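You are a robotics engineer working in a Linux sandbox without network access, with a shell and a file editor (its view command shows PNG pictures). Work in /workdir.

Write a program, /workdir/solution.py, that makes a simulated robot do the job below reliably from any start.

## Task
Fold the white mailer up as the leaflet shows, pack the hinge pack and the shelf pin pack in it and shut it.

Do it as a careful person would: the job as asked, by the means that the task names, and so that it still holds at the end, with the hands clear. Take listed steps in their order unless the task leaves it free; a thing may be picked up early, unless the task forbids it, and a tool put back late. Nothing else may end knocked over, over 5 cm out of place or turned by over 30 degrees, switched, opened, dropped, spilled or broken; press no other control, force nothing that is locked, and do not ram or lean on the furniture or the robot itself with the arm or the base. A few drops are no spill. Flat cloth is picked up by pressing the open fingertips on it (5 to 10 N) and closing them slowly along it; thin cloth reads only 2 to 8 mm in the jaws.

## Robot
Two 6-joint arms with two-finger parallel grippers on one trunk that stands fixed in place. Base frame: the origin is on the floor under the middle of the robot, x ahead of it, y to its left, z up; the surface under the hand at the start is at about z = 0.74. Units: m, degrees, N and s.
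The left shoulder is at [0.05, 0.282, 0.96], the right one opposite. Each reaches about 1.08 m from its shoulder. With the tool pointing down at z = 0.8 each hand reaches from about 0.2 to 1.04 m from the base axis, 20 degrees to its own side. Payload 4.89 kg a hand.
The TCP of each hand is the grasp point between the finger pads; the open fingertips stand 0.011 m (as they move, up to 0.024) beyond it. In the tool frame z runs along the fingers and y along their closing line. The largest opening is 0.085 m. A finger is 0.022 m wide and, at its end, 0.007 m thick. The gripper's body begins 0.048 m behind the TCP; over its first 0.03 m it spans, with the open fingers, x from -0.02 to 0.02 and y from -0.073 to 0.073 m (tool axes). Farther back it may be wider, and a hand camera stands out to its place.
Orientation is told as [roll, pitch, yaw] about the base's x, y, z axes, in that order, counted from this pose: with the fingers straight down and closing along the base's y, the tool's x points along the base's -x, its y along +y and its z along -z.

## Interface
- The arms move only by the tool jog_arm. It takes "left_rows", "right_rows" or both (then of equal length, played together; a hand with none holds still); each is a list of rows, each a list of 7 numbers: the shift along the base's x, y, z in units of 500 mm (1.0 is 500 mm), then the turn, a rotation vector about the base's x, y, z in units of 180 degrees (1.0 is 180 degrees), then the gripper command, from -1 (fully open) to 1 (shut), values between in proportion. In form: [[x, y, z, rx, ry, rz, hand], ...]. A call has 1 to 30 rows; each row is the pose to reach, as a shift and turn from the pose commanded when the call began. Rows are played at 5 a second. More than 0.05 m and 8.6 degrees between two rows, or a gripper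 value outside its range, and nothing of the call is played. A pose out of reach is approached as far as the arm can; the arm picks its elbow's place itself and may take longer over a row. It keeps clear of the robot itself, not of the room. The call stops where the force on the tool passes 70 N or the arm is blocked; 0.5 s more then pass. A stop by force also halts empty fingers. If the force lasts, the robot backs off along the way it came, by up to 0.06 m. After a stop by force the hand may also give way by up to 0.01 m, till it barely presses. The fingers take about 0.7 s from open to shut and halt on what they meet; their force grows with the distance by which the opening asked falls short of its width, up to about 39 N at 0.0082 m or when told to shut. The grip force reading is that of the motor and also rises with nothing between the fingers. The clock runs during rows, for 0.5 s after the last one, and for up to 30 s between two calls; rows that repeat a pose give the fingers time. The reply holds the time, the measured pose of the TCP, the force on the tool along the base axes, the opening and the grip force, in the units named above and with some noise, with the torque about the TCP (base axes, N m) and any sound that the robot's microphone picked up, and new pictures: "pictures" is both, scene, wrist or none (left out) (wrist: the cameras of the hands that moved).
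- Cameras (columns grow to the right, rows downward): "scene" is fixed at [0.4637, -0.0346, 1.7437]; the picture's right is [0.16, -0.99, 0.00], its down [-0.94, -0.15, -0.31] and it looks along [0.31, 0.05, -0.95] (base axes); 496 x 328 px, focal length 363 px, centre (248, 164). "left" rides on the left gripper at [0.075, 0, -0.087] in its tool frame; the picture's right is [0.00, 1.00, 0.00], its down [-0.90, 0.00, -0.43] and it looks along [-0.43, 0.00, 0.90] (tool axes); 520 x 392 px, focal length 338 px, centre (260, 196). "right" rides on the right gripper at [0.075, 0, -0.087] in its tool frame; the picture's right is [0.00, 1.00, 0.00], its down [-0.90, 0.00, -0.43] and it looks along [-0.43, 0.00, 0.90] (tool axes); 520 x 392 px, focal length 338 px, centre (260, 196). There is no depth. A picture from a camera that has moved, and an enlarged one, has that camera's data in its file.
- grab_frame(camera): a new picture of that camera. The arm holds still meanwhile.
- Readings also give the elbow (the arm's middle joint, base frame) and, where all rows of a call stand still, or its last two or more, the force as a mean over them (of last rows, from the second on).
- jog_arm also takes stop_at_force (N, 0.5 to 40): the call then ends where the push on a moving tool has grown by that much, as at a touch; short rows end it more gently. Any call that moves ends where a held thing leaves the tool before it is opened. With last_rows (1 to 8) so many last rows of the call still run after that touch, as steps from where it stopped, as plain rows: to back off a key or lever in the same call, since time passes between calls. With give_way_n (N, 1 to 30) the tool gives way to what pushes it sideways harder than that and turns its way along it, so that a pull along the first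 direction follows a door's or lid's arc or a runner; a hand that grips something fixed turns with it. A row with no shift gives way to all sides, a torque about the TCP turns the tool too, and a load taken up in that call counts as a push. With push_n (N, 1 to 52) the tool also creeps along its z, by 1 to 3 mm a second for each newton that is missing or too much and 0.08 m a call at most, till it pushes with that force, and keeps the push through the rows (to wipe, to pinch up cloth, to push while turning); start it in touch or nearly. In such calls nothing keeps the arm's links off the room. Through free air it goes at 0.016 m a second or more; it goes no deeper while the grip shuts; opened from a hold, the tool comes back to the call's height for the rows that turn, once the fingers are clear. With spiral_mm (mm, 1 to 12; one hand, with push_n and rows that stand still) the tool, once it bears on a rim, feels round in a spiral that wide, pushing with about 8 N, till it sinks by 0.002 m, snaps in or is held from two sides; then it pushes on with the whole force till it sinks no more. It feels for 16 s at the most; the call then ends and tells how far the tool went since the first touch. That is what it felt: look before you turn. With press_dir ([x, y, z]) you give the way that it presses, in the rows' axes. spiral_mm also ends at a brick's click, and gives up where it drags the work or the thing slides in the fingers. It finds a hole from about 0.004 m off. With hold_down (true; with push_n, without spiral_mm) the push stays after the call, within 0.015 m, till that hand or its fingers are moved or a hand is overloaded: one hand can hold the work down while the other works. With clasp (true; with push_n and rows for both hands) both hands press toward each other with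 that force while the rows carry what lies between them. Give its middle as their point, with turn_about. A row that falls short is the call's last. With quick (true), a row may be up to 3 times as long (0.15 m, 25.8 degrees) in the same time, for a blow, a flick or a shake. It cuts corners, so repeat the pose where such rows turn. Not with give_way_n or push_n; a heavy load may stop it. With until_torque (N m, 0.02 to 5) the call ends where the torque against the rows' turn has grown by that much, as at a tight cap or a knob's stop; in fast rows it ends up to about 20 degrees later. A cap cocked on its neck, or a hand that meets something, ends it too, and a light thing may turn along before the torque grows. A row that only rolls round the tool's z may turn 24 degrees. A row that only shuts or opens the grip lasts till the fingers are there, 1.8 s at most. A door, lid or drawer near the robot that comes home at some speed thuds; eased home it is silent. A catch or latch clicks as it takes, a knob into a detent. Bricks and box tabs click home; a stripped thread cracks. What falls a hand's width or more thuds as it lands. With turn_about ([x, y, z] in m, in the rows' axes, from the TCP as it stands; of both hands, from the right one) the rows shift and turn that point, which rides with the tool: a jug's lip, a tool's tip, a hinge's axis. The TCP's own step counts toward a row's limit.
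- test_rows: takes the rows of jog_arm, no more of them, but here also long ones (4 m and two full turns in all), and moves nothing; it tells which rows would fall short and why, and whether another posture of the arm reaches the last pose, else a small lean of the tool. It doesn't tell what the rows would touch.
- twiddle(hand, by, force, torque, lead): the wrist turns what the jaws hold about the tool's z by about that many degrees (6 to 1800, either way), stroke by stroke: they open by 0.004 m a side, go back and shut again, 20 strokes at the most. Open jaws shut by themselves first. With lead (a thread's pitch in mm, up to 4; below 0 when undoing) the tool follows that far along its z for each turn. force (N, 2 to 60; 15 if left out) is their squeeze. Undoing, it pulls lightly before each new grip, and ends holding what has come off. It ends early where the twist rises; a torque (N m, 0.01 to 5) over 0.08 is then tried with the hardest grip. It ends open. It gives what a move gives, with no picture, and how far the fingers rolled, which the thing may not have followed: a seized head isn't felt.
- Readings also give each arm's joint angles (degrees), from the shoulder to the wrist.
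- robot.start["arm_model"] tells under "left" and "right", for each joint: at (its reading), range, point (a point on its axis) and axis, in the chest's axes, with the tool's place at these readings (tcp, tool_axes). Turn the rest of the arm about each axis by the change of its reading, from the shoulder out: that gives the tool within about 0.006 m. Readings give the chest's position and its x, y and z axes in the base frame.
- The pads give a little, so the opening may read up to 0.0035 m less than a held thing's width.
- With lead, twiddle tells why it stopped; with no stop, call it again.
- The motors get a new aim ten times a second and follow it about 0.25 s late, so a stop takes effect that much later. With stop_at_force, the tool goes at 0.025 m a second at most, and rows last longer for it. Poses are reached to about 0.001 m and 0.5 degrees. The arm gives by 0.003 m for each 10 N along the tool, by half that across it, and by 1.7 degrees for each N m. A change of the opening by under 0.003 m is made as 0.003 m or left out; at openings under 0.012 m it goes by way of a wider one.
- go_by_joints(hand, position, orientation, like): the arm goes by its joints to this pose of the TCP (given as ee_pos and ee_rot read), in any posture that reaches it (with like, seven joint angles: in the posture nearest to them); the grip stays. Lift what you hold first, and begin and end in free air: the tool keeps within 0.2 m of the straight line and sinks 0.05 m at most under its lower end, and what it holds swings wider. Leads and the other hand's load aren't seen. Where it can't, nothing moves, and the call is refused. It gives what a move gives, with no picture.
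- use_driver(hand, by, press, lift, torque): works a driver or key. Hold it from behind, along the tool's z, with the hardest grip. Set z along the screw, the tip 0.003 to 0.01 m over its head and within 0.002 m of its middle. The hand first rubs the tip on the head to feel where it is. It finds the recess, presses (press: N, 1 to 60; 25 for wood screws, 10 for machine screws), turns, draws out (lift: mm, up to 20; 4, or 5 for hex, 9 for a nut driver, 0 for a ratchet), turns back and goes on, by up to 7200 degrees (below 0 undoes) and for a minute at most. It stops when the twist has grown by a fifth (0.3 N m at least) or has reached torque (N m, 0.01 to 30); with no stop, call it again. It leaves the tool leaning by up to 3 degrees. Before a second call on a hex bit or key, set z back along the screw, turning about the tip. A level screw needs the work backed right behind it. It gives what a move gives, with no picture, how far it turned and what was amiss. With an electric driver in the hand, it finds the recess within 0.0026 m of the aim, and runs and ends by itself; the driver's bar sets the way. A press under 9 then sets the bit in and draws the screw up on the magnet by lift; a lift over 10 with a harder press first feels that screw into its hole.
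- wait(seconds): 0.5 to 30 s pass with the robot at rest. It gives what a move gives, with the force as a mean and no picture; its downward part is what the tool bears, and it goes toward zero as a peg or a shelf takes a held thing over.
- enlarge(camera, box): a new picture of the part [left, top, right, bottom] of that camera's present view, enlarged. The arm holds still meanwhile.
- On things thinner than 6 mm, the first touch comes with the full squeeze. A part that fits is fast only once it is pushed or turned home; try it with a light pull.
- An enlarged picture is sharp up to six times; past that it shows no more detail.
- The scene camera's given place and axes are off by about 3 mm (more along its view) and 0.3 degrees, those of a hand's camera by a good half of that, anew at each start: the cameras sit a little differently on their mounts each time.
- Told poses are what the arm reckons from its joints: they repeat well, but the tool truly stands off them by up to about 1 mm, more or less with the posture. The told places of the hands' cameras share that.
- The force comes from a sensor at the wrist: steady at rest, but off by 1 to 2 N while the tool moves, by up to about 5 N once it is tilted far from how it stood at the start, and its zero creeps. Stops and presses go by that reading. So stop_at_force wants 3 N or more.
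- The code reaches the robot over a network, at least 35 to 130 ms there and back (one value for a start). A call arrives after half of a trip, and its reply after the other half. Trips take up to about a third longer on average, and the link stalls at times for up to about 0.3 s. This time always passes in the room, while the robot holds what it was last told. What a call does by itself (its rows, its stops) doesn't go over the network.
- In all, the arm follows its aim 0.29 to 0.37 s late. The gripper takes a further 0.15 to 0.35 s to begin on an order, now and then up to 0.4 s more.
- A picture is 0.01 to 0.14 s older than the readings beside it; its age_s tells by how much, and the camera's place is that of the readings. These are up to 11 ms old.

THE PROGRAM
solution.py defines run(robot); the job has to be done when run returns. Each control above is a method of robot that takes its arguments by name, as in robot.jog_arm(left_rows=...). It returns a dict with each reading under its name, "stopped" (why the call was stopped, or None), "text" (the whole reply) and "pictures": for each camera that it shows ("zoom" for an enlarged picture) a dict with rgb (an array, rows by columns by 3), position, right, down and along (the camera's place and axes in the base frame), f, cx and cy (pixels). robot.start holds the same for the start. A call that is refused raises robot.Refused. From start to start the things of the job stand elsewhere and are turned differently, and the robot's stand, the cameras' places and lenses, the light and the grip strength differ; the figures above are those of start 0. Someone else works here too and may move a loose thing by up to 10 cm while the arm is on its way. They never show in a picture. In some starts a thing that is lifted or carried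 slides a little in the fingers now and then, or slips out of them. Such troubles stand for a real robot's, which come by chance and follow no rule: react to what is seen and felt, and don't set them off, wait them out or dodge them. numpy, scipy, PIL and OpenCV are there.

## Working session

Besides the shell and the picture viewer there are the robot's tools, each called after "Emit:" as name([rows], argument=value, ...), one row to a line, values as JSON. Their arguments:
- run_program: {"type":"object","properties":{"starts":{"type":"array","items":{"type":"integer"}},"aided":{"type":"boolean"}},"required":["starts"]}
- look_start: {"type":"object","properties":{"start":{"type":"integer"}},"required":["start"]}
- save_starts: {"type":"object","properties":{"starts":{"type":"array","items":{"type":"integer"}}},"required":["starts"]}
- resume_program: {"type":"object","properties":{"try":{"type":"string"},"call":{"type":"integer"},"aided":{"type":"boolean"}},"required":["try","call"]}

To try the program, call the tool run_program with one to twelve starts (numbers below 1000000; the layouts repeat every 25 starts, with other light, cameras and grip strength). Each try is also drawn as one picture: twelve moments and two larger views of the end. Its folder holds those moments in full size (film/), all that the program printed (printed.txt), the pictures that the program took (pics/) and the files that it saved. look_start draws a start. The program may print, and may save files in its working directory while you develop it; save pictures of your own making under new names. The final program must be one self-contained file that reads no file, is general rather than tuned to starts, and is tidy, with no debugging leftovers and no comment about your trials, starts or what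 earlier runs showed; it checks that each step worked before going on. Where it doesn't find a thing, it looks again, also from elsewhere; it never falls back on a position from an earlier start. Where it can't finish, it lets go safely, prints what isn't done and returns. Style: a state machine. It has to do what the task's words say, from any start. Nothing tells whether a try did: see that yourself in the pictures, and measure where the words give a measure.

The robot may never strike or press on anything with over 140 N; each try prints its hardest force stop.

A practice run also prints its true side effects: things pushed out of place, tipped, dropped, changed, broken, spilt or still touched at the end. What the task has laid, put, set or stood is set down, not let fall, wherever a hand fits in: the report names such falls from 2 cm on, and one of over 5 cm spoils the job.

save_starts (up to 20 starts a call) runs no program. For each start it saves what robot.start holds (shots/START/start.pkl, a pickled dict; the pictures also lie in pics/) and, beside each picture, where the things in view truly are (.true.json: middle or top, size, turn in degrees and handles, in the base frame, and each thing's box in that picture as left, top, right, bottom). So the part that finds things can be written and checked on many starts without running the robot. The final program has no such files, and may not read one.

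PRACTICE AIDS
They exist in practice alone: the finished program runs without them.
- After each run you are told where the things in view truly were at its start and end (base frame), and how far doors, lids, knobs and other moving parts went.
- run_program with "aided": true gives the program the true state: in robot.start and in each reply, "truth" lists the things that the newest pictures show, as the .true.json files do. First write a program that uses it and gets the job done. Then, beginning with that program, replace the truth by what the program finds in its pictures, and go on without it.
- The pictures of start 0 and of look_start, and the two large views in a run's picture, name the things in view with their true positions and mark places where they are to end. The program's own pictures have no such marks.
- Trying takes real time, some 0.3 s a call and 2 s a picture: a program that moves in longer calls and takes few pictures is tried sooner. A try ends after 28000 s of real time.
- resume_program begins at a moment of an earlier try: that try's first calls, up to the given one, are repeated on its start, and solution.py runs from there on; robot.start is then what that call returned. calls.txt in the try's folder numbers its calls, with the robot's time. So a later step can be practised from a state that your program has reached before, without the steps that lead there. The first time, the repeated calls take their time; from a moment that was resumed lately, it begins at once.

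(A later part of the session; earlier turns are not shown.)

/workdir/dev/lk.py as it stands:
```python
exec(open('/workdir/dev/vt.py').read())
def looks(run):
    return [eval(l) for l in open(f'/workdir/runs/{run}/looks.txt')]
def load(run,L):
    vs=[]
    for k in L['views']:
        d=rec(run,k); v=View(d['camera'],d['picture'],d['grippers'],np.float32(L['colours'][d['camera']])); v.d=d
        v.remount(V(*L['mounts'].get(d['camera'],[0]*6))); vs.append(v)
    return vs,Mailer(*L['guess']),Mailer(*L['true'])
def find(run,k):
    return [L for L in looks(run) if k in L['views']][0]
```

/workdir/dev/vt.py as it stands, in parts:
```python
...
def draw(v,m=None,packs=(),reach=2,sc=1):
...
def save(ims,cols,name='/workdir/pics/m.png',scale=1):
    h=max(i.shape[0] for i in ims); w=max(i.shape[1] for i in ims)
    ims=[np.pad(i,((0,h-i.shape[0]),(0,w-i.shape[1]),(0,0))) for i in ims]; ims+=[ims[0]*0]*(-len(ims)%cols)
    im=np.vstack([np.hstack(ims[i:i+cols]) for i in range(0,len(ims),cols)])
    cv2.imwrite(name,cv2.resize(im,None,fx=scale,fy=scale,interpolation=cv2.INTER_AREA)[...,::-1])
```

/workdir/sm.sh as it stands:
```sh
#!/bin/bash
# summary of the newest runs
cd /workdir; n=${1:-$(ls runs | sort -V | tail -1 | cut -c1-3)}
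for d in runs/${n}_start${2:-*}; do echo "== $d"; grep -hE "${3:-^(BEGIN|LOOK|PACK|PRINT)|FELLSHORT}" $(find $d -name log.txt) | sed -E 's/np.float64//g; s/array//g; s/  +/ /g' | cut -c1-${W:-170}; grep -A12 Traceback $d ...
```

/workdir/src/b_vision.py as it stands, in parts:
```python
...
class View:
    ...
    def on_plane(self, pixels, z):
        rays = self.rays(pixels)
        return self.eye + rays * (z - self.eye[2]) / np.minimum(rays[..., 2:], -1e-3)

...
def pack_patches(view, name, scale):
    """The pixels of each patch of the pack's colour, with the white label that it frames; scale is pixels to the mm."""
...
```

Emit:
run_program(starts=[37,19,4,7,9,21], aided=true)

```text
start 37: the program ran to its end; ended at 693 s after 390 calls; force stops 1, the hardest at 70 N; side effects: none; picture: runs/043_start37/film.png
truly, at the start (base frame, m): white mailer middle [0.885, -0.054, 0.741], turned 96.0 degrees; hinge pack middle [0.834, 0.224, 0.749], turned 30.0 degrees; white mailer inside top [0.881, -0.054, 0.743], turned 96.0 degrees; shelf pin pack middle [0.883, -0.341, 0.749], turned -64.0 degrees; white mailer left lid wing middle [0.743, -0.176, 0.741], turned to 0.0 degrees (shut 90.0, open 0.0); white mailer tuck flap middle [0.66, -0.078, 0.741], turned to -0.0 degrees (shut 90.0, open 0.0); white mailer left back ear middle [0.822, -0.178, 0.741], turned to 0.0 degrees (shut 90.0, open 0.0); white mailer lid middle [0.732, -0.07, 0.741], turned to -0.0 degrees (shut 90.0, open 0.0); white mailer right lid wing middle [0.72, 0.035, 0.741], turned to 0.0 degrees (shut 90.0, open 0.0); white mailer back wall middle [0.808, -0.062, 0.741], turned to -0.0 degrees (shut 90.0, open 0.0); white mailer right back ear middle [0.797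, 0.055, 0.741], turned to 0.0 degrees (shut 90.0, open 0.0); white mailer left inner wall middle [0.905, -0.236, 0.741], turned to -0.0 degrees (shut 90.0, open 0.0); white mailer left wall top middle [0.902, -0.208, 0.741], turned to -0.0 degrees (shut 90.0, open 0.0); white mailer right inner wall middle [0.866, 0.129, 0.741], turned to 0.0 degrees (shut 90.0, open 0.0); white mailer left outer wall middle [0.899, -0.178, 0.741], turned to -0.0 degrees (shut 90.0, open 0.0); white mailer right wall top middle [0.869, 0.1, 0.741], turned to -0.0 degrees (shut 90.0, open 0.0)
truly, at the end (base frame, m): white mailer middle [0.776, 0.072, 0.741], turned -81.0 degrees; hinge pack middle [0.775, 0.101, 0.752], turned 9.0 degrees; white mailer inside top [0.78, 0.073, 0.743], turned -81.0 degrees; shelf pin pack middle [0.78, -0.008, 0.761], turned 9.0 degrees; white mailer tuck flap middle [0.808, 0.077, 0.906], turned to 59.8 degrees (shut 90.0, open 0.0); white mailer right lid wing middle [0.822, -0.007, 0.845], turned to 96.0 degrees (shut 90.0, open 0.0); white mailer lid middle [0.827, 0.08, 0.844], turned to -1.8 degrees (shut 90.0, open 0.0); white mailer right wall top middle [0.791, -0.022, 0.794], turned to 93.0 degrees (shut 90.0, open 0.0); white mailer left lid wing middle [0.795, 0.161, 0.845], turned to 95.2 degrees (shut 90.0, open 0.0); white mailer right front ear middle [0.762, -0.026, 0.767], turned to 89.4 degrees (shut 90.0, open 0.0); white mailer right inner wall middle [0.79, -0.018, 0.768], turned to 86.2 degrees (shut 90.0, open 0.0); white mailer right outer wall middle [0.791, -0.025, 0.768], turned to 89.5 degrees (shut 90.0, open 0.0); white mailer left wall top middle [0.761, 0.166, 0.795], turned to 89.4 degrees (shut 90.0, open 0.0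); white mailer front wall middle [0.725, 0.064, 0.768], turned to 90.0 degrees (shut 90.0, open 0.0); white mailer left front ear middle [0.733, 0.161, 0.767], turned to 89.4 degrees (shut 90.0, open 0.0); white mailer back wall middle [0.827, 0.08, 0.768], turned to 90.8 degrees (shut 90.0, open 0.0)
truly, parts that move: white mailer left lid wing turns from 90 (shut) to 0 (open) degrees: 0 at the start, 0 to 162.8 on the way, 95.2 at the end; white mailer tuck flap turns from 90 (shut) to 0 (open) degrees: -0 at the start, -4.4 to 114.4 on the way, 59.8 at the end; white mailer left back ear turns from 90 (shut) to 0 (open) degrees: 0 at the start, -6.5 to 162 on the way, 89.4 at the end; white mailer lid turns from 90 (shut) to 0 (open) degrees: -0 at the start, -29.3 to 13 on the way, -1.8 at the end; white mailer right lid wing turns from 90 (shut) to 0 (open) degrees: 0 at the start, 0 to 171.5 on the way, 96 at the end; white mailer back wall turns from 90 (shut) to 0 (open) degrees: -0 at the start, -0.1 to 137.8 on the way, 90.8 at the end; white mailer right back ear turns from 90 (shut) to 0 (open) degrees: 0 at the start, -6.5 to 158.1 on the way, 89.4 at the end; white mailer left inner wall turns from 90 (shut) to 0 (open) degrees: -0 at the start, -0 to 109.9 on the way, 89.8 at the end
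In "align", a move was stopped: stopped in row 9 (right hand): the force on the tool passed its limit at 70 N (the readings are from after the stop); the commanded pose is now the measured one.
In "pack", a hand did not get to its place.
While letting go, a hand did not get to its place.
In "pack", a hand did not get to its place.
In "pack", a hand did not get to its place.
In "pack", a hand did not get to its place.
In "pack", a hand did not get to its place.
In "shut", a hand did not get to its place.
While letting go, a hand did not get to its place.
In "shut", a hand did not get to its place.
While letting go, a hand did not get to its place.
In "shut", a hand did not get to its place.
While letting go, a hand did not get to its place.
In "shut", a hand did not get to its place.
While letting go, a hand did not get to its place.
The job is not done: shutting the lid did not succeed in 4 tries.

start 19: the program ran to its end; ended at 591 s after 279 calls; force stops 0; side effects: none; picture: runs/043_start19/film.png
truly, at the start (base frame, m): white mailer middle [0.868, -0.136, 0.741], turned 87.0 degrees; hinge pack middle [0.927, 0.249, 0.749], turned -49.0 degrees; white mailer inside top [0.864, -0.136, 0.743], turned 87.0 degrees; shelf pin pack middle [0.972, -0.445, 0.749], turned 142.0 degrees; white mailer left lid wing middle [0.707, -0.233, 0.741], turned to 0.0 degrees (shut 90.0, open 0.0); white mailer left back ear middle [0.785, -0.249, 0.741], turned to 0.0 degrees (shut 90.0, open 0.0); white mailer left inner wall middle [0.857, -0.32, 0.741], turned to 0.0 degrees (shut 90.0, open 0.0); white mailer left wall top middle [0.859, -0.291, 0.741], turned to -0.0 degrees (shut 90.0, open 0.0); white mailer tuck flap middle [0.641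, -0.124, 0.741], turned to -0.0 degrees (shut 90.0, open 0.0); white mailer left outer wall middle [0.861, -0.261, 0.741], turned to -0.0 degrees (shut 90.0, open 0.0); white mailer lid middle [0.713, -0.128, 0.741], turned to -0.0 degrees (shut 90.0, open 0.0); white mailer back wall middle [0.789, -0.132, 0.741], turned to -0.0 degrees (shut 90.0, open 0.0)
truly, at the end (base frame, m): white mailer middle [0.743, -0.011, 0.741], turned -92.0 degrees; shelf pin pack middle [0.747, -0.042, 0.752], turned 179.0 degrees; white mailer right wall top middle [0.74, -0.107, 0.795], turned to 82.5 degrees (shut 90.0, open 0.0); white mailer lid middle [0.743, -0.011, 0.792], turned to 91.4 degrees (shut 90.0, open 0.0); white mailer right lid wing middle [0.741, -0.097, 0.773], turned to 94.1 degrees (shut 90.0, open 0.0); white mailer right inner wall middle [0.74, -0.103, 0.77], turned to 96.6 degrees (shut 90.0, open 0.0); white mailer right outer wall middle [0.74, -0.11, 0.768], turned to 89.5 degrees (shut 90.0, open 0.0); white mailer left wall top middle [0.746, 0.084, 0.795], turned to 89.3 degrees (shut 90.0, open 0.0); white mailer front wall middle [0.691, -0.01, 0.768], turned to 89.2 degrees (shut 90.0, open 0.0); white mailer tuck flap middle [0.694, -0.01, 0.767], turned to 88.1 degrees (shut 90.0, open 0.0); white mailer left front ear middle [0.716, 0.085, 0.767], turned to 89.4 degrees (shut 90.0, open 0.0); white mailer back wall middle [0.794, -0.013, 0.768], turned to 91.2 degrees (shut 90.0, open 0.0); white mailer left lid wing middle [0.746, 0.073, 0.773], turned to 97.1 degrees (shut 90.0, open 0.0); white mailer left inner wall middle [0.746, 0.08, 0.769], turned to 89.9 degrees (shut 90.0, open 0.0); white mailer left outer wall middle [0.746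, 0.087, 0.768], turned to 89.5 degrees (shut 90.0, open 0.0)
truly, parts that move: white mailer left lid wing turns from 90 (shut) to 0 (open) degrees: 0 at the start, 0 to 166.4 on the way, 97.1 at the end; white mailer left back ear turns from 90 (shut) to 0 (open) degrees: 0 at the start, -7 to 162.4 on the way, 89.4 at the end; white mailer left inner wall turns from 90 (shut) to 0 (open) degrees: 0 at the start, 0 to 108.9 on the way, 89.9 at the end; white mailer left wall top turns from 90 (shut) to 0 (open) degrees: -0 at the start, -0 to 98.6 on the way, 89.3 at the end; white mailer tuck flap turns from 90 (shut) to 0 (open) degrees: -0 at the start, -6.7 to 114.2 on the way, 88.1 at the end; white mailer left outer wall turns from 90 (shut) to 0 (open) degrees: -0 at the start, -0 to 90.5 on the way, 89.5 at the end; white mailer lid turns from 90 (shut) to 0 (open) degrees: -0 at the start, -29.3 to 91.4 on the way, 91.4 at the end; white mailer back wall turns from 90 (shut) to 0 (open) degrees: -0 at the start, -0.8 to 138 on the way, 91.2 at the end
The mailer is folded, packed and shut.

start 4: the program ran to its end; ended at 535 s after 272 calls; force stops 0; side effects: none; picture: runs/043_start4/film.png
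truly, at the start (base frame, m): white mailer middle [0.732, -0.009, 0.741], turned 148.0 degrees; hinge pack middle [0.765, 0.38, 0.749], turned 3.0 degrees; white mailer inside top [0.73, -0.012, 0.743], turned 148.0 degrees; shelf pin pack middle [0.971, -0.128, 0.749], turned 83.0 degrees; white mailer left lid wing middle [0.739, -0.197, 0.741], turned to 0.0 degrees (shut 90.0, open 0.0); white mailer tuck flap middle [0.611, -0.201, 0.741], turned to -0.0 degrees (shut 90.0, open 0.0); white mailer lid middle [0.65, -0.14, 0.741], turned to -0.0 degrees (shut 90.0, open 0.0); white mailer left back ear middle [0.791, -0.136, 0.741], turned to 0.0 degrees (shut 90.0, open 0.0); white mailer back wall middle [0.691, -0.075, 0.741], turned to -0.0 degrees (shut 90.0, open 0.0); white mailer right front ear middle [0.674, 0.118, 0.741], turned to -0.0 degrees (shut 90.0, open 0.0); white mailer left wall top middle [0.863, -0.092, 0.741], turned to -0.0 degrees (shut 90.0, open 0.0); white mailer left inner wall middle [0.888, -0.107, 0.741], turned to -0.0 degrees (shut 90.0, open 0.0); white mailer left outer wall middle [0.838, -0.076, 0.741], turned to -0.0 degrees (shut 90.0, open 0.0); white mailer right lid wing middle [0.56, -0.084, 0.741], turned to 0.0 degrees (shut 90.0, open 0.0); white mailer right inner wall middle [0.577, 0.089, 0.741], turned to 0.0 degrees (shut 90.0, open 0.0); white mailer right wall top middle [0.602, 0.074, 0.741], turned to -0.0 degrees (shut 90.0, open 0.0)
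truly, at the end (base frame, m): white mailer middle [0.642, 0.005, 0.741], turned -91.0 degrees; white mailer inside top [0.646, 0.005, 0.743], turned -91.0 degrees; white mailer right wall top middle [0.641, -0.091, 0.795], turned to 84.4 degrees (shut 90.0, open 0.0); white mailer lid middle [0.643, 0.005, 0.792], turned to 91.5 degrees (shut 90.0, open 0.0); white mailer right lid wing middle [0.642, -0.081, 0.773], turned to 95.3 degrees (shut 90.0, open 0.0); white mailer right inner wall middle [0.641, -0.087, 0.769], turned to 94.8 degrees (shut 90.0, open 0.0); white mailer right outer wall middle [0.641, -0.094, 0.768], turned to 89.5 degrees (shut 90.0, open 0.0); white mailer right back ear middle [0.67, -0.091, 0.766], turned to 89.4 degrees (shut 90.0, open 0.0); white mailer left wall top middle [0.643, 0.1, 0.795], turned to 89.4 degrees (shut 90.0, open 0.0); white mailer front wall middle [0.591, 0.005, 0.768], turned to 89.3 degrees (shut 90.0, open 0.0); white mailer tuck flap middle [0.594, 0.005, 0.767], turned to 88.0 degrees (shut 90.0, open 0.0); white mailer left front ear middle [0.614, 0.1, 0.767], turned to 89.4 degrees (shut 90.0, open 0.0); white mailer back wall middle [0.693, 0.004, 0.768], turned to 91.2 degrees (shut 90.0, open 0.0); white mailer left lid wing middle [0.644, 0.09, 0.773], turned to 95.8 degrees (shut 90.0, open 0.0); white mailer left inner wall middle [0.643, 0.096, 0.769], turned to 89.8 degrees (shut 90.0, open 0.0); white mailer left outer wall middle [0.644, 0.103, 0.768], turned to 89.5 degrees (shut 90.0, open 0.0)
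truly, parts that move: white mailer left lid wing turns from 90 (shut) to 0 (open) degrees: 0 at the start, 0 to 163.8 on the way, 95.8 at the end; white mailer tuck flap turns from 90 (shut) to 0 (open) degrees: -0 at the start, -5.9 to 114.2 on the way, 88 at the end; white mailer lid turns from 90 (shut) to 0 (open) degrees: -0 at the start, -29 to 91.5 on the way, 91.5 at the end; white mailer left back ear turns from 90 (shut) to 0 (open) degrees: 0 at the start, -6.6 to 163.4 on the way, 89.4 at the end; white mailer back wall turns from 90 (shut) to 0 (open) degrees: -0 at the start, -0.4 to 137.9 on the way, 91.2 at the end; white mailer right front ear turns from 90 (shut) to 0 (open) degrees: -0 at the start, -0.7 to 164.4 on the way, 89.4 at the end; white mailer left wall top turns from 90 (shut) to 0 (open) degrees: -0 at the start, -0 to 98.7 on the way, 89.4 at the end; white mailer left inner wall turns from 90 (shut) to 0 (open) degrees: -0 at the start, -0 to 109.6 on the way, 89.8 at the end
The mailer is folded, packed and shut.

start 7: the program ran to its end; ended at 187 s after 117 calls; force stops 0; side effects: none; picture: runs/043_start7/film.png
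truly, at the start (base frame, m): white mailer middle [0.591, 0.133, 0.741], turned -89.0 degrees; hinge pack middle [0.771, 0.345, 0.749], turned 156.0 degrees; white mailer inside top [0.595, 0.134, 0.743], turned -89.0 degrees; shelf pin pack middle [0.861, -0.042, 0.749], turned 48.0 degrees; white mailer left inner wall middle [0.588, 0.317, 0.741], turned to 0.0 degrees (shut 90.0, open 0.0); white mailer left wall top middle [0.589, 0.288, 0.741], turned to 0.0 degrees (shut 90.0, open 0.0); white mailer left outer wall middle [0.589, 0.258, 0.741], turned to -0.0 degrees (shut 90.0, open 0.0); white mailer left front ear middle [0.513, 0.25, 0.741], turned to -0.0 degrees (shut 90.0, open 0.0); white mailer left back ear middle [0.666, 0.252, 0.741], turned to 0.0 degrees (shut 90.0, open 0.0); white mailer left lid wing middle [0.745, 0.242, 0.741], turned to 0.0 degrees (shut 90.0, open 0.0); white mailer right inner wall middle [0.594, -0.05, 0.741], turned to 0.0 degrees (shut 90.0, open 0.0); white mailer right wall top middle [0.593, -0.021, 0.741], turned to 0.0 degrees (shut 90.0, open 0.0); white mailer right outer wall middle [0.593, 0.008, 0.741], turned to -0.0 degrees (shut 90.0, open 0.0); white mailer front wall middle [0.513, 0.132, 0.741], turned to -0.0 degrees (shut 90.0, open 0.0); white mailer right front ear middle [0.516, 0.015, 0.741], turned to -0.0 degrees (shut 90.0, open 0.0); white mailer back wall middle [0.669, 0.135, 0.741], turned to -0.0 degrees (shut 90.0, open 0.0)
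truly, at the end (base frame, m): white mailer middle [0.566, 0.021, 0.741], turned -88.0 degrees; hinge pack middle [0.729, 0.386, 0.749], turned 180.0 degrees; white mailer inside top [0.57, 0.021, 0.743], turned -88.0 degrees; shelf pin pack middle [0.608, -0.385, 0.749], turned 0.0 degrees; white mailer tuck flap middle [0.665, 0.025, 0.911], turned to -0.7 degrees (shut 90.0, open 0.0); white mailer right lid wing middle [0.65, -0.082, 0.841], turned to 0.0 degrees (shut 90.0, open 0.0); white mailer lid middle [0.645, 0.024, 0.841], turned to 0.9 degrees (shut 90.0, open 0.0); white mailer right back ear middle [0.63, -0.094, 0.766], turned to -1.0 degrees (shut 90.0, open 0.0); white mailer right front ear middle [0.494, -0.099, 0.742], turned to 0.1 degrees (shut 90.0, open 0.0); white mailer right outer wall middle [0.571, -0.104, 0.742], turned to 0.0 degrees (shut 90.0, open 0.0); white mailer back wall middle [0.625, 0.023, 0.767], turned to 73.9 degrees (shut 90.0, open 0.0); white mailer right wall top middle [0.572, -0.134, 0.742], turned to 0.0 degrees (shut 90.0, open 0.0); white mailer left lid wing middle [0.641, 0.13, 0.841], turned to 0.2 degrees (shut 90.0, open 0.0); white mailer right inner wall middle [0.573, -0.163, 0.742], turned to 0.0 degrees (shut 90.0, open 0.0); white mailer left front ear middle [0.485, 0.135, 0.742], turned to 0.1 degrees (shut 90.0, open 0.0); white mailer front wall middle [0.488, 0.018, 0.742], turned to 0.9 degrees (shut 90.0, open 0.0)
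truly, parts that move: white mailer left inner wall turns from 90 (shut) to 0 (open) degrees: 0 at the start, 0 to 0 on the way, -0 at the end; white mailer left wall top turns from 90 (shut) to 0 (open) degrees: 0 at the start, 0 to 0.7 on the way, 0.7 at the end; white mailer left outer wall turns from 90 (shut) to 0 (open) degrees: -0 at the start, -0.1 to 0.1 on the way, 0 at the end; white mailer left front ear turns from 90 (shut) to 0 (open) degrees: -0 at the start, -0 to 0.1 on the way, 0.1 at the end; white mailer left back ear turns from 90 (shut) to 0 (open) degrees: 0 at the start, -6.3 to 0.6 on the way, -1 at the end; white mailer left lid wing turns from 90 (shut) to 0 (open) degrees: 0 at the start, 0 to 0.2 on the way, 0.2 at the end; white mailer right inner wall turns from 90 (shut) to 0 (open) degrees: 0 at the start, 0 to 0 on the way, 0 at the end; white mailer right wall top turns from 90 (shut) to 0 (open) degrees: 0 at the start, 0 to 0 on the way, 0 at the end
In "front_wall", a hand did not get to its place.
In "front_wall", a hand did not get to its place.
In "front_wall", a hand did not get to its place.
While letting go, a hand did not get to its place.
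In "front_wall", a hand did not get to its place.
While letting go, a hand did not get to its place.
The job is not done: raising the front wall did not succeed in 4 tries.

start 9: the program ran to its end; ended at 453 s after 265 calls; force stops 0; side effects: none; picture: runs/043_start9/film.png
truly, at the start (base frame, m): white mailer middle [0.766, 0.036, 0.741], turned 79.0 degrees; hinge pack middle [0.827, 0.521, 0.749], turned -104.0 degrees; white mailer inside top [0.762, 0.037, 0.743], turned 79.0 degrees; shelf pin pack middle [0.986, -0.082, 0.749], turned -33.0 degrees; white mailer left back ear middle [0.668, -0.064, 0.741], turned to 0.0 degrees (shut 90.0, open 0.0); white mailer left inner wall middle [0.73, -0.144, 0.741], turned to 0.0 degrees (shut 90.0, open 0.0); white mailer left wall top middle [0.736, -0.115, 0.741], turned to 0.0 degrees (shut 90.0, open 0.0); white mailer left lid wing middle [0.593, -0.037, 0.741], turned to 0.0 degrees (shut 90.0, open 0.0); white mailer left outer wall middle [0.742, -0.086, 0.741], turned to -0.0 degrees (shut 90.0, open 0.0); white mailer left front ear middle [0.819, -0.093, 0.741], turned to -0.0 degrees (shut 90.0, open 0.0); white mailer back wall middle [0.69, 0.052, 0.741], turned to -0.0 degrees (shut 90.0, open 0.0); white mailer lid middle [0.615, 0.067, 0.741], turned to -0.0 degrees (shut 90.0, open 0.0); white mailer tuck flap middle [0.543, 0.081, 0.741], turned to -0.0 degrees (shut 90.0, open 0.0); white mailer front wall middle [0.843, 0.021, 0.741], turned to 0.0 degrees (shut 90.0, open 0.0); white mailer right lid wing middle [0.635, 0.171, 0.741], turned to 0.0 degrees (shut 90.0, open 0.0); white mailer right back ear middle [0.714, 0.166, 0.741], turned to 0.0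 degrees (shut 90.0, open 0.0)
truly, at the end (base frame, m): white mailer middle [0.634, 0.13, 0.741], turned -88.0 degrees; hinge pack middle [0.639, 0.021, 0.76], turned -178.0 degrees; white mailer inside top [0.638, 0.13, 0.743], turned -88.0 degrees; shelf pin pack middle [0.986, -0.082, 0.749], turned -33.0 degrees; white mailer tuck flap middle [0.688, 0.132, 0.917], turned to -0.7 degrees (shut 90.0, open 0.0); white mailer right lid wing middle [0.69, 0.026, 0.845], turned to 0.5 degrees (shut 90.0, open 0.0); white mailer lid middle [0.687, 0.132, 0.844], turned to -0.0 degrees (shut 90.0, open 0.0); white mailer right wall top middle [0.638, 0.035, 0.794], turned to 92.9 degrees (shut 90.0, open 0.0); white mailer right front ear middle [0.609, 0.034, 0.766], turned to 89.4 degrees (shut 90.0, open 0.0); white mailer right inner wall middle [0.638, 0.039, 0.768], turned to 86.3 degrees (shut 90.0, open 0.0); white mailer right outer wall middle [0.638, 0.032, 0.768], turned to 89.5 degrees (shut 90.0, open 0.0); white mailer left lid wing middle [0.683, 0.238, 0.845], turned to 1.0 degrees (shut 90.0, open 0.0); white mailer left wall top middle [0.631, 0.225, 0.794], turned to 91.5 degrees (shut 90.0, open 0.0); white mailer front wall middle [0.583, 0.128, 0.768], turned to 90.6 degrees (shut 90.0, open 0.0); white mailer left front ear middle [0.602, 0.224, 0.766], turned to 89.4 degrees (shut 90.0, open 0.0); white mailer back wall middle [0.686, 0.132, 0.768], turned to 89.5 degrees (shut 90.0, open 0.0)
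truly, parts that move: white mailer left back ear turns from 90 (shut) to 0 (open) degrees: 0 at the start, -5.8 to 162 on the way, 89.4 at the end; white mailer left inner wall turns from 90 (shut) to 0 (open) degrees: 0 at the start, 0 to 109.9 on the way, 87.7 at the end; white mailer left wall top turns from 90 (shut) to 0 (open) degrees: 0 at the start, -0.1 to 98.9 on the way, 91.5 at the end; white mailer left lid wing turns from 90 (shut) to 0 (open) degrees: 0 at the start, 0 to 1.3 on the way, 1 at the end; white mailer left outer wall turns from 90 (shut) to 0 (open) degrees: -0 at the start, -0.2 to 90.5 on the way, 89.5 at the end; white mailer left front ear turns from 90 (shut) to 0 (open) degrees: -0 at the start, -0.4 to 164.1 on the way, 89.4 at the end; white mailer back wall turns from 90 (shut) to 0 (open) degrees: -0 at the start, -0.6 to 137.5 on the way, 89.5 at the end; white mailer lid turns from 90 (shut) to 0 (open) degrees: -0 at the start, -0 to 12.4 on the way, -0 at the end
In "pack", a hand did not get to its place.
While letting go, a hand did not get to its place.
In "pack", the hinge pack is not between the fingers.
The job is not done: packing the hinge pack did not succeed in 6 tries.

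start 21: the program ran to its end; ended at 584 s after 284 calls; force stops 1, the hardest at 70 N; side effects: none; picture: runs/043_start21/film.png
truly, at the start (base frame, m): white mailer middle [0.736, 0.048, 0.741], turned 134.0 degrees; hinge pack middle [0.749, 0.268, 0.749], turned -119.0 degrees; white mailer inside top [0.733, 0.045, 0.743], turned 134.0 degrees; shelf pin pack middle [0.658, -0.264, 0.749], turned 22.0 degrees; white mailer tuck flap middle [0.572, -0.109, 0.741], turned to -0.0 degrees (shut 90.0, open 0.0); white mailer right inner wall middle [0.609, 0.181, 0.741], turned to 0.0 degrees (shut 90.0, open 0.0); white mailer right wall top middle [0.629, 0.16, 0.741], turned to -0.0 degrees (shut 90.0, open 0.0); white mailer right outer wall middle [0.649, 0.138, 0.741], turned to -0.0 degrees (shut 90.0, open 0.0); white mailer right front ear middle [0.71, 0.186, 0.741], turned to -0.0 degrees (shut 90.0, open 0.0); white mailer lid middle [0.625, -0.059, 0.741], turned to -0.0 degrees (shut 90.0, open 0.0); white mailer left lid wing middle [0.698, -0.136, 0.741], turned to 0.0 degrees (shut 90.0, open 0.0); white mailer right back ear middle [0.599, 0.08, 0.741], turned to 0.0 degrees (shut 90.0, open 0.0); white mailer right lid wing middle [0.551, 0.017, 0.741], turned to 0.0 degrees (shut 90.0, open 0.0); white mailer back wall middle [0.68, -0.006, 0.741], turned to -0.0 degrees (shut 90.0, open 0.0); white mailer left back ear middle [0.762, -0.09, 0.741], turned to 0.0 degrees (shut 90.0, open 0.0); white mailer front wall middle [0.792, 0.102, 0.741], turned to 0.0 degrees (shut 90.0, open 0.0)
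truly, at the end (base frame, m): white mailer middle [0.597, 0.008, 0.741], turned -91.0 degrees; white mailer right wall top middle [0.596, -0.087, 0.795], turned to 83.4 degrees (shut 90.0, open 0.0); white mailer lid middle [0.597, 0.008, 0.792], turned to 91.4 degrees (shut 90.0, open 0.0); white mailer right lid wing middle [0.596, -0.077, 0.773], turned to 94.4 degrees (shut 90.0, open 0.0); white mailer right inner wall middle [0.596, -0.083, 0.77], turned to 95.8 degrees (shut 90.0, open 0.0); white mailer right outer wall middle [0.596, -0.09, 0.768], turned to 89.5 degrees (shut 90.0, open 0.0); white mailer left wall top middle [0.598, 0.104, 0.794], turned to 90.6 degrees (shut 90.0, open 0.0); white mailer front wall middle [0.545, 0.009, 0.768], turned to 89.3 degrees (shut 90.0, open 0.0); white mailer tuck flap middle [0.548, 0.009, 0.767], turned to 88.0 degrees (shut 90.0, open 0.0); white mailer left front ear middle [0.568, 0.104, 0.767], turned to 89.4 degrees (shut 90.0, open 0.0); white mailer back wall middle [0.648, 0.008, 0.768], turned to 91.2 degrees (shut 90.0, open 0.0); white mailer left lid wing middle [0.598, 0.093, 0.773], turned to 96.0 degrees (shut 90.0, open 0.0); white mailer left inner wall middle [0.598, 0.1, 0.769], turned to 88.6 degrees (shut 90.0, open 0.0); white mailer left outer wall middle [0.598, 0.107, 0.768], turned to 89.5 degrees (shut 90.0, open 0.0)
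truly, parts that move: white mailer tuck flap turns from 90 (shut) to 0 (open) degrees: -0 at the start, -2.1 to 115 on the way, 88 at the end; white mailer right inner wall turns from 90 (shut) to 0 (open) degrees: 0 at the start, 0 to 110.1 on the way, 95.8 at the end; white mailer right wall top turns from 90 (shut) to 0 (open) degrees: -0 at the start, -0 to 98.5 on the way, 83.4 at the end; white mailer right outer wall turns from 90 (shut) to 0 (open) degrees: -0 at the start, -0.1 to 90.5 on the way, 89.5 at the end; white mailer right front ear turns from 90 (shut) to 0 (open) degrees: -0 at the start, -3 to 166 on the way, 89.4 at the end; white mailer lid turns from 90 (shut) to 0 (open) degrees: -0 at the start, -30.1 to 91.5 on the way, 91.4 at the end; white mailer left lid wing turns from 90 (shut) to 0 (open) degrees: 0 at the start, 0 to 164.2 on the way, 96 at the end; white mailer right back ear turns from 90 (shut) to 0 (open) degrees: 0 at the start, -4.4 to 157.3 on the way, 89.4 at the end
In "align", a move was stopped: stopped in row 4 (left hand): the force on the tool passed its limit at 70 N (the readings are from after the stop); the commanded pose is now the measured one.
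In "front_wall", a hand did not get to its place.
While letting go, a hand did not get to its place.
In "front_wall", a hand did not get to its place.
While letting go, a hand did not get to its place.
The mailer is folded, packed and shut.
```

```bash
cd /workdir && W=200 ./sm.sh 043 9 | tail -n +12 | head -60
```

```text
BEGIN sliding the blank to the edge call 19
LOOK [11, 12] 0.98/363 err [0.9 0.9 0.5] guess [-16. 16.5 -7.1] 
BEGIN sliding the blank to the edge call 26
LOOK [13, 14] 0.99/377 err [ 0.4 0.5 -0.1] guess [-24.4 17.7 -23.5] 
BEGIN sliding the blank to the edge call 33
LOOK [15, 16] 0.88/408 err [ 0.6 1.4 -0.2] guess [-17. 24.6 -27.1] 
BEGIN sliding the blank to the edge call 40
LOOK [17, 18] 0.94/369 err [0.4 0.6 0.5] guess [ 15. 13.1 -11.2] 
BEGIN sliding the blank to the edge call 47
LOOK [19, 20] 0.99/396 err [0. 0.8 0.6] guess [6.5 5. 2. ] 
BEGIN sliding the blank to the edge call 54
LOOK [21, 22] 0.99/400 err [0.5 0.5 0.2] guess [-3.5 -3. -1. ] 
BEGIN raising the back wall call 64
LOOK [25, 26] 0.99/453 err [-0.3 -0.6 0.3] guess [ 4.8 -5.7 -1.8] bw=79/79 
BEGIN raising the front wall call 78
LOOK [27, 28] 0.94/512 err [0.2 0.1 0.3] guess [-2.3 1.4 1.3] fw=77/78 
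BEGIN folding the right ears in call 89
LOOK [29, 30] 0.95/555 err [ 0.3 -0.1 0.4] guess [ 0.1 -0.5 0.3] rbe=90/90 rfe=90/92 
BEGIN folding the left ears in call 104
LOOK [31, 32] 0.95/584 err [ 0. -0.6 0.7] guess [ 0.1 -0.1 0.4] lbe=93/93 lfe=90/92 
BEGIN folding the side walls call 119
LOOK [33, 34] 0.91/583 err [-1.3 -0.3 0.1] guess [ 1.1 -0.6 -0.3] row=88/90 rwt=90/83 riw=90/96 low=88/88 
BEGIN packing the hinge pack call 159
PACK hinge 35 (([-0.9, 0.7]), 0.4, 18.0) ([0.827, 0.521, 0.749], -104.0, 0)
PACK hinge 36 (([-1.4, 0.5]), 0.1, 18.0) ([0.827, 0.521, 0.749], -104.0, 0)
LOOK [37, 38] 0.95/529 err [-0.2 -0.4 0.1] guess [-1.3 -0.3 0.1] rwt=90/83 riw=90/96 
PACK hinge 37 none ([0.653, 0.036, 0.752], -177.0, 0)
PACK hinge 38 none ([0.653, 0.036, 0.752], -177.0, 0)
BEGIN packing the hinge pack call 178
PACK hinge 40 none ([0.653, 0.036, 0.752], -177.0, 0)
PACK hinge 41 none ([0.653, 0.036, 0.752], -177.0, 0)
PACK hinge 42 none ([0.653, 0.036, 0.752], -177.0, 0)
PACK hinge 43 none ([0.653, 0.036, 0.752], -177.0, 0)
PACK hinge 44 none ([0.653, 0.036, 0.752], -177.0, 0)
PACK hinge 45 none ([0.653, 0.036, 0.752], -177.0, 0)
PACK hinge 46 none ([0.653, 0.036, 0.752], -177.0, 0)
PACK hinge 47 none ([0.653, 0.036, 0.752], -177.0, 0)
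PACK hinge 48 none ([0.653, 0.036, 0.752], -177.0, 0)
PACK hinge 49 none ([0.653, 0.036, 0.752], -177.0, 0)
PACK hinge 50 none ([0.653, 0.036, 0.752], -177.0, 0)
PACK hinge 51 none ([0.653, 0.036, 0.752], -177.0, 0)
PACK hinge 52 (([ 1. , -1.5]), 0.0, 18.0) ([0.653, 0.036, 0.752], -177.0, 0)
LOOK [54, 55] 0.95/518 err [-0.5 -0.6 0.1] guess [-0.2 -0.4 0.1] rwt=90/83 riw=90/96 
BEGIN packing the hinge pack call 201
PACK hinge 56 (([5.6, 0. ]), 0.1, 18.0) ([0.653, 0.036, 0.752], -177.0, 0)
PACK hinge 57 (([14.8, 0.8]), 0.2, 18.0) ([0.653, 0.036, 0.752], -177.0, 0)
PRINT In "pack", a hand did not get to its place.
PRINT While letting go, a hand did not get to its place.
LOOK [58, 59] 0.85/563 err [-1.2 -0.4 0.3] guess [ 22.5 -131.6 -1.9] rwt=90/95 riw=90/84 
PACK hinge 58 none ([0.638, 0.025, 0.76], -178.0, 90)
PACK hinge 59 none ([0.638, 0.025, 0.76], -178.0, 90)
BEGIN packing the hinge pack call 218
PACK hinge 61 none ([0.638, 0.025, 0.76], -178.0, 90)
PACK hinge 62 none ([0.638, 0.025, 0.76], -178.0, 90)
PACK hinge 63 none ([0.638, 0.025, 0.76], -178.0, 90)
PACK hinge 64 none ([0.638, 0.025, 0.76], -178.0, 90)
PACK hinge 65 none ([0.638, 0.025, 0.76], -178.0, 90)
PACK hinge 66 (([-7.2, -3.3]), 1.2, 40.0) ([0.638, 0.025, 0.76], -178.0, 90)
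LOOK [67, 68] 0.91/536 err [-0.3 -0.2 0.4] guess [-1.2 -0.4 0.3] rwt=90/95 riw=90/84 
BEGIN packing the hinge pack call 229
```

```bash
cd /workdir && grep -h -B3 -A1 "passed its limit at\|STOP stopped in row.*force on" runs/043_start{37,21}/log.txt | cut -c1-230; echo; grep -h "FELLSHORT" runs/043_start{7,21,37}/log.txt | cut -d'|' -f1 | cut -c1-200
```

```text
[15 19s carry:1122<pick:1116] l:-0.1,1.9,34.1 F 0.4,0.0,-0.9 w40.0 |  @265,-93,1 y96
[16 22s carry:1122<move_aside:1141] l:0.0,1.5,34.0 F 0.2,0.2,-0.9 w40.0 |  @439,76,1 y96
[17 23s carry:1122<set_down:1129] l:0.1,1.7,22.5 F 0.0,0.4,-0.4 w40.0 |  @439,76,1 y96
[18 24s set_down:1130<move_aside:1142] l:0.3,1.8,6.6 F 0.2,0.4,0.5 w40.0 |  @439,76,1 y96 STOP stopped in row 1 (left hand): the force on the tool changed by as much
[19 26s set_down:1132<move_aside:1142] l:1.2,2.2,4.6 F 0.4,-0.2,0.1 w48.0 |  @439,76,1 y96
--
[31 39s carry:1122<pick:1116] r:0.3,1.6,32.7 F -0.0,0.2,-1.4 w36.0 |  @-128,-258,1 y96
[32 41s carry:1122<move_aside:1141] r:-0.1,1.6,33.7 F -0.4,-0.3,-0.3 w36.0 |  @-331,76,1 y96
[33 42s carry:1122<set_down:1129] r:-0.1,1.1,22.3 F -0.1,-0.4,-0.3 w36.0 |  @-331,76,1 y96
[34 44s set_down:1130<move_aside:1142] r:-0.1,1.2,6.1 F 0.5,-0.1,0.5 w36.0 |  @-331,76,1 y96 STOP stopped in row 1 (right hand): the force on the tool changed by as muc
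[35 46s set_down:1132<move_aside:1142] r:-0.2,1.0,4.9 F 0.6,-0.8,0.0 w44.0 |  @-331,76,1 y96
--
BEGIN sliding the blank to the edge call 40
[41 54s align:1224<work:1396] l:-27.1,86.6,10.6 F -0.2,0.0,0.6 w0.0 r:62.6,-69.6,9.7 F 0.8,-1.6,-0.1 w0.0 |  @-6,44,1 y96
[42 56s align:1225<work:1396] l:-27.1,86.5,5.6 F -0.7,-0.6,5.4 w0.0 r:62.8,-69.8,5.2 F 1.2,-2.3,5.5 w0.0 |  @-6,44,1 y96
[43 58s align:1228<work:1396] l:-85.5,40.7,6.9 F 0.2,-0.5,0.1 w0.0 r:62.5,-3.6,6.3 F 0.6,-2.1,1.8 w0.0 | lbe=1 llw=1 @-36,45,2 y109 STOP stopped in row 9 (right hand): the force on the tool passed its limit 
PRINT In "align", a move was stopped: stopped in row 9 (right hand): the force on the tool passed its limit at 70 N (the readings are from after the stop); the commanded pose is now the measured one.
[44 60s let_go:1387<work:1400] l:-110.6,25.1,69.2 F -0.2,0.1,0.1 w20.0 | lbe=1 llw=1 @-36,45,2 y109
--
[219 434s carry:1122<pack:1344] l:-142.4,-10.4,79.7 F -0.1,0.3,-0.6 w40.0 | bw=91 fw=91 lbe=89 lfe=89 liw=89 llw=1 low=90 lwt=90 lid=-1 rlw=97 rwt=86 tf=-1 @27,-4,-2 y-90
[220 436s carry:1122<pack:1345] l:0.1,1.4,70.0 F -0.4,-0.0,0.4 w40.0 | bw=91 fw=91 lbe=89 lfe=89 liw=89 llw=1 low=90 lwt=90 lid=-1 rlw=97 rwt=86 tf=-1 @27,-4,-2 y-90
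[221 437s carry:1122<set_down:1129] l:0.0,1.1,23.8 F 0.3,0.0,0.5 w40.0 | bw=91 fw=91 lbe=89 lfe=89 liw=89 llw=1 low=90 lwt=90 lid=-1 riw=93 row=90 rwt=86 @27,-4,-2 y-90
[222 438s set_down:1130<pack:1346] l:0.1,1.6,7.9 F -0.1,0.3,1.0 w40.0 | bw=91 fw=91 lbe=89 lfe=89 liw=89 llw=1 low=90 lwt=90 lid=-1 riw=93 row=90 rwt=86 @27,-4,-2 y-90 STOP stopped in row 1 (left hand): the force on the tool chang
[223 440s set_down:1132<pack:1346] l:-0.5,2.0,6.1 F -0.0,0.3,0.8 w48.0 | bw=91 fw=91 lbe=89 lfe=89 liw=89 llw=1 low=90 lwt=90 lid=-1 rbe=89 riw=93 rwt=86 @27,-4,-2 y-90
--
[15 18s carry:1122<pick:1116] l:-0.7,1.9,33.9 F 0.8,0.4,-1.3 w40.1 |  @96,-199,1 y134
[16 20s carry:1122<move_aside:1141] l:0.2,1.1,34.5 F -0.9,1.7,-1.8 w40.1 |  @337,124,1 y134
[17 21s carry:1122<set_down:1129] l:0.4,1.0,23.4 F -1.7,1.4,-1.2 w40.1 |  @337,124,1 y134
[18 23s set_down:1130<move_aside:1142] l:0.0,1.8,6.8 F -1.0,0.6,-0.4 w40.1 |  @337,124,1 y134 STOP stopped in row 1 (left hand): the force on the tool changed by as much
[19 24s set_down:1132<move_aside:1142] l:-0.0,1.4,4.8 F -0.2,0.8,-0.5 w48.1 |  @337,124,1 y134
--
[31 37s carry:1122<pick:1116] r:-0.8,1.3,33.6 F -0.5,0.0,-0.7 w35.9 |  @-261,186,1 y134
[32 38s carry:1122<move_aside:1141] r:-0.6,1.3,33.3 F -1.0,-0.4,-0.4 w35.9 |  @-433,124,1 y134
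[33 39s carry:1122<set_down:1129] r:-0.6,1.3,22.4 F -0.6,0.2,0.3 w35.9 |  @-433,124,1 y134
[34 41s set_down:1130<move_aside:1142] r:-0.3,1.5,6.4 F -0.1,-0.4,0.3 w35.9 |  @-433,124,1 y134 STOP stopped in row 1 (right hand): the force on the tool changed by as muc
[35 43s set_down:1132<move_aside:1142] r:-0.5,1.4,5.5 F -0.6,-0.5,0.1 w44.8 |  @-433,124,1 y134
--
BEGIN sliding the blank to the edge call 40
[41 50s align:1224<work:1396] l:-93.5,18.6,9.9 F -0.5,0.7,-0.3 w0.0 r:86.2,19.5,10.6 F -0.2,-0.3,-0.1 w0.0 |  @-31,31,1 y134
[42 51s align:1225<work:1396] l:-93.5,18.9,5.7 F 0.4,-1.2,6.2 w0.0 r:86.4,19.0,4.9 F 0.1,-1.3,5.7 w0.0 |  @-31,31,1 y134
[43 53s align:1228<work:1396] l:-88.3,-8.5,7.0 F -1.8,1.5,-1.1 w0.0 r:93.2,-8.8,6.3 F 0.2,-0.9,-0.2 w0.0 | fw=1 lbe=1 llw=1 rbe=0 rfe=1 @-26,7,2 y133 STOP stopped in row 4 (left hand): the force on the tool passed its limit a
PRINT In "align", a move was stopped: stopped in row 4 (left hand): the force on the tool passed its limit at 70 N (the readings are from after the stop); the commanded pose is now the measured one.
[44 55s let_go:1387<work:1400] l:-114.3,-23.7,70.1 F -1.3,1.7,-1.2 w19.9 | fw=1 lbe=1 llw=1 rbe=0 rfe=1 @-27,7,2 y133
--
[210 415s carry:1122<pack:1344] l:-142.1,-11.0,78.7 F -1.9,1.1,-1.9 w40.1 | bw=89 fw=91 lbe=89 lfe=89 liw=88 llw=1 low=90 lwt=91 rlw=1 rwt=84 tf=-1 @28,-5,-2 y-90
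[211 416s carry:1122<pack:1345] l:0.1,1.3,68.8 F -1.1,0.3,-1.3 w40.1 | bw=89 fw=91 lbe=89 lfe=89 liw=88 llw=1 low=90 lwt=91 riw=96 rwt=84 tf=-1 @28,-5,-2 y-90
[212 418s carry:1122<set_down:1129] l:-0.1,1.2,23.2 F -1.5,0.3,-1.1 w40.1 | bw=89 fw=91 lbe=89 lfe=89 liw=88 llw=1 low=90 lwt=91 riw=96 row=90 rwt=84 @28,-5,-2 y-90
[213 419s set_down:1130<pack:1346] l:-0.4,1.2,6.8 F -1.5,1.2,0.1 w40.1 | bw=89 fw=91 lbe=89 lfe=89 liw=88 llw=1 low=90 lwt=91 rbe=89 riw=96 rwt=84 @28,-4,-2 y-90 STOP stopped in row 1 (left hand): the force on the tool changed by 
[214 421s set_down:1132<pack:1346] l:0.2,1.7,4.7 F -2.7,0.9,-0.4 w48.1 | bw=89 fw=91 lbe=89 lfe=89 liw=88 llw=1 low=90 lwt=91 rbe=89 riw=96 rwt=84 @28,-4,-2 y-90
--
[229 440s carry:1122<pack:1344] r:140.5,-10.9,78.0 F -0.4,-0.1,-0.9 w35.9 | bw=89 fw=91 liw=88 lwt=91 rbe=89 rfe=89 riw=96 rlw=1 row=90 rwt=84 tf=-1 @-29,-5,-2 y-90
[230 442s carry:1122<pack:1345] r:-0.2,2.2,67.9 F -0.3,-0.2,-0.6 w35.9 | bw=89 fw=91 liw=88 lwt=91 rbe=89 rfe=89 riw=96 rlw=1 row=90 rwt=84 tf=-1 @-29,-5,-2 y-90
[231 443s carry:1122<set_down:1129] r:-0.3,1.7,21.2 F -0.6,-0.6,-0.6 w35.9 | bw=89 fw=91 lbe=89 liw=88 lwt=91 rbe=89 rfe=89 riw=96 rlw=1 row=90 rwt=84 @-29,-5,-2 y-90
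[232 444s set_down:1130<pack:1346] r:-0.4,1.8,4.5 F -0.4,-0.1,0.8 w35.9 | bw=89 fw=91 lbe=89 liw=88 lwt=91 rbe=89 rfe=89 riw=96 rlw=1 row=90 rwt=84 @-29,-5,-2 y-90 STOP stopped in row 1 (right hand): the force on the tool changed 
[233 446s set_down:1132<pack:1346] r:-0.0,2.6,3.6 F -0.4,-0.4,0.3 w44.8 | bw=89 fw=91 lbe=89 liw=88 lwt=91 rbe=89 rfe=89 riw=96 rlw=1 row=90 rwt=84 @-29,-5,-2 y-90

[85 133s fold_front_wall:750<front_wall:1272] l:-35.4,-138.9,-12.0 F -0.4,0.4,0.7 w0.0 r:29.0,20.1,3.4 F 2.9,-7.3,22.7 w0.0 
[94 148s fold_front_wall:750<front_wall:1272] l:-35.2,-138.2,-12.9 F -0.1,0.0,0.9 w0.0 r:30.4,20.4,3.2 F 4.6,-5.2,21.3 w0.0 
[103 164s fold_front_wall:750<front_wall:1272] l:-35.9,-137.9,-15.2 F -0.5,0.5,1.0 w0.0 r:30.2,19.7,3.2 F 4.8,-5.7,22.4 w0.0 
[104 166s let_go:1387<work:1400] l:-35.8,-138.2,-15.0 F -0.3,0.6,1.0 w20.0 r:30.2,19.7,3.3 F 4.9,-5.5,22.1 w0.0 
[112 179s fold_front_wall:750<front_wall:1272] l:-34.7,-137.7,-17.6 F -0.4,0.0,0.8 w0.0 r:29.9,19.7,3.3 F 2.6,-7.6,20.5 w0.0 
[113 182s let_go:1387<work:1400] l:-35.9,-138.9,-15.8 F -0.3,0.3,0.5 w20.0 r:29.9,19.8,3.3 F 2.6,-7.3,20.7 w0.0 
[104 182s fold_front_wall:750<front_wall:1272] l:-34.6,-138.9,-19.4 F -2.4,2.3,-0.1 w0.0 r:29.7,20.7,3.0 F 0.2,-6.8,22.0 w0.0 
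[105 184s let_go:1387<work:1400] l:-34.2,-138.1,-20.0 F -2.8,2.2,-0.2 w19.9 r:29.7,20.8,3.1 F -0.1,-6.2,21.6 w0.0 
[113 197s fold_front_wall:750<front_wall:1272] l:-35.1,-138.2,-19.6 F -2.5,2.1,-0.1 w0.0 r:30.3,19.2,2.6 F 1.3,-6.4,21.4 w0.0 
[114 199s let_go:1387<work:1400] l:-35.0,-138.6,-19.2 F -1.9,2.1,0.0 w19.9 r:30.2,19.3,2.6 F 1.4,-6.0,21.4 w0.0 
[256 477s raise_hands:980<look:990] l:-400.1,239.5,263.3 F 0.4,-0.0,0.9 w0.0 r:399.3,240.0,264.5 F 0.2,0.4,0.5 w0.0 
[259 478s raise_hands:980<look:990] l:-335.2,237.2,261.0 F 0.0,0.1,0.6 w0.0 r:345.7,238.5,262.3 F 0.8,0.7,-0.4 w0.0 
[260 479s raise_hands:986<look:990] l:-306.1,235.5,260.8 F 0.0,0.5,0.1 w0.0 
[278 495s raise_hands:980<look:990] l:-356.4,239.0,261.7 F -0.3,0.0,0.4 w0.0 r:367.8,239.2,262.8 F 1.1,0.1,-0.2 w0.0 
[279 496s raise_hands:986<look:990] l:-356.6,239.1,262.1 F -0.3,0.0,0.4 w0.0 
[297 511s raise_hands:980<look:990] l:-368.0,238.2,262.7 F -0.4,-0.2,0.7 w0.0 r:355.8,238.2,264.1 F 0.3,0.6,-0.5 w0.0 
[298 512s raise_hands:986<look:990] l:-329.8,237.2,261.4 F -0.9,0.3,0.6 w0.0 
[313 526s raise_hands:980<look:990] l:-400.3,239.9,262.7 F -0.5,0.1,0.8 w0.0 r:400.3,237.9,261.4 F 0.8,-0.0,-0.2 w0.0 
[316 527s raise_hands:980<look:990] l:-367.8,239.1,262.5 F -0.0,-0.1,0.5 w0.0 r:357.8,236.2,261.2 F 0.4,0.3,-0.3 w0.0 
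[317 528s raise_hands:986<look:990] l:-330.4,237.3,261.9 F -0.1,-0.1,0.5 w0.0 
[355 631s shut_lid:929<shut:1374] r:174.4,73.0,96.3 F 1.7,0.3,-0.2 w0.0 
[356 634s let_go:1387<work:1400] r:179.9,72.2,103.3 F 1.7,-0.4,0.1 w20.0 
[357 634s raise_hands:980<look_at_mailer:1018] l:-94.4,-136.0,288.2 F -0.3,0.2,0.4 w0.0 r:180.1,70.8,127.6 F 1.7,-0.2,-0.2 w20.0 
[359 637s raise_hands:985<look_at_mailer:1018] r:179.9,69.6,144.9 F 1.9,-0.8,-0.5 w0.0 
[360 638s raise_hands:985<look_at_mailer:1018] r:179.2,67.3,146.2 F 1.3,-0.0,-0.4 w0.0 
[364 648s shut_lid:929<shut:1374] r:175.7,71.0,95.8 F 1.8,-0.4,0.8 w0.0 
[365 650s let_go:1387<work:1400] r:181.1,70.8,101.9 F 1.9,-0.2,0.3 w20.0 
[366 652s raise_hands:980<look_at_mailer:1018] l:-94.3,-136.5,287.9 F -0.2,0.2,0.2 w0.0 r:180.8,69.4,127.2 F 1.3,-0.5,0.0 w20.0 
[368 654s raise_hands:985<look_at_mailer:1018] r:180.9,68.8,138.8 F 0.9,-0.3,-0.2 w0.0 
[369 655s raise_hands:985<look_at_mailer:1018] r:181.2,67.0,141.0 F 1.4,-0.3,-0.2 w0.0 
[373 665s shut_lid:929<shut:1374] r:175.4,69.9,94.8 F 2.1,0.1,0.4 w0.0 
[374 667s let_go:1387<work:1400] r:180.4,70.5,101.8 F 0.6,-0.6,0.3 w20.0 
[375 668s raise_hands:980<look_at_mailer:1018] l:-94.4,-137.3,287.8 F -0.1,0.0,0.6 w0.0 r:180.6,68.8,126.1 F 1.9,0.2,0.1 w20.0 
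[377 671s raise_hands:985<look_at_mailer:1018] r:180.3,67.4,142.5 F 1.6,-0.1,-0.2 w0.0 
[378 672s raise_hands:985<look_at_mailer:1018] r:179.9,65.0,145.1 F 1.7,-0.3,0.4 w0.0 
[382 682s shut_lid:929<shut:1374] r:175.4,71.3,94.4 F 1.0,-0.1,0.5 w0.0 
[383 684s let_go:1387<work:1400] r:180.7,70.8,101.3 F 1.4,0.1,-0.3 w20.0 
[384 685s raise_hands:980<look_at_mailer:1018] l:-94.3,-136.5,288.2 F -0.1,0.3,0.9 w0.0 r:180.3,69.1,126.1 F 1.5,0.7,0.0 w20.0 
[386 688s raise_hands:985<look_at_mailer:1018] r:180.8,68.4,142.3 F 1.1,0.2,-0.3 w0.0 
[387 688s raise_hands:985<look_at_mailer:1018] r:181.1,66.6,145.0 F 0.9,0.1,0.4 w0.0 
```

```bash
cd /workdir && sed -n 42,46p runs/043_start21/calls.txt | cut -c1-600; sed -n 42,45p runs/043_start37/calls.txt | cut -c1-600; head -3 runs/043_start21/calls.txt | cut -c1-300; ls runs/043_start21/film
```

```text
42 51.4 s jog_arm
43 52.7 s jog_arm
44 55.2 s jog_arm
45 57.7 s jog_arm
46 59.9 s jog_arm
42 55.6 s jog_arm
43 57.9 s jog_arm
44 60.4 s jog_arm
45 62.8 s jog_arm
1 2.3 s jog_arm
2 2.4 s grab_frame
3 5.6 s jog_arm
00_0s.png
01_20s.png
02_44s.png
03_79s.png
04_111s.png
05_141s.png
06_184s.png
07_230s.png
08_293s.png
09_389s.png
10_485s.png
11_584s.png
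```

```bash
cd /workdir && cat > /tmp/a.py <<'EOF'
exec(open('/workdir/dev/lk.py').read())
ims=[]
for run,k in (('043_start9',37),):
    L=find(run,k); vs,g,t=load(run,L)
    for v in vs:
        im=draw(v,None,sc=1.5); ims.append(im)
    for v in vs:
        im=v.rgb.astype(np.uint8).copy(); scale = v.f / np.linalg.norm(v.on_plane(v.centre * (1, 0.7), 742) - v.eye)
        for i,px in enumerate(pack_patches(v,'hinge pack',scale)):
            px=px.astype(int); im[px[:,1],px[:,0]]=[(0,255,0),(0,0,255),(255,0,255)][i%3]
        ims.append(cv2.resize(im,None,fx=1.5,fy=1.5))
save([i[:400,150:650] for i in ims],2)
EOF
python3 /tmp/a.py
```

```text
(no output)
```

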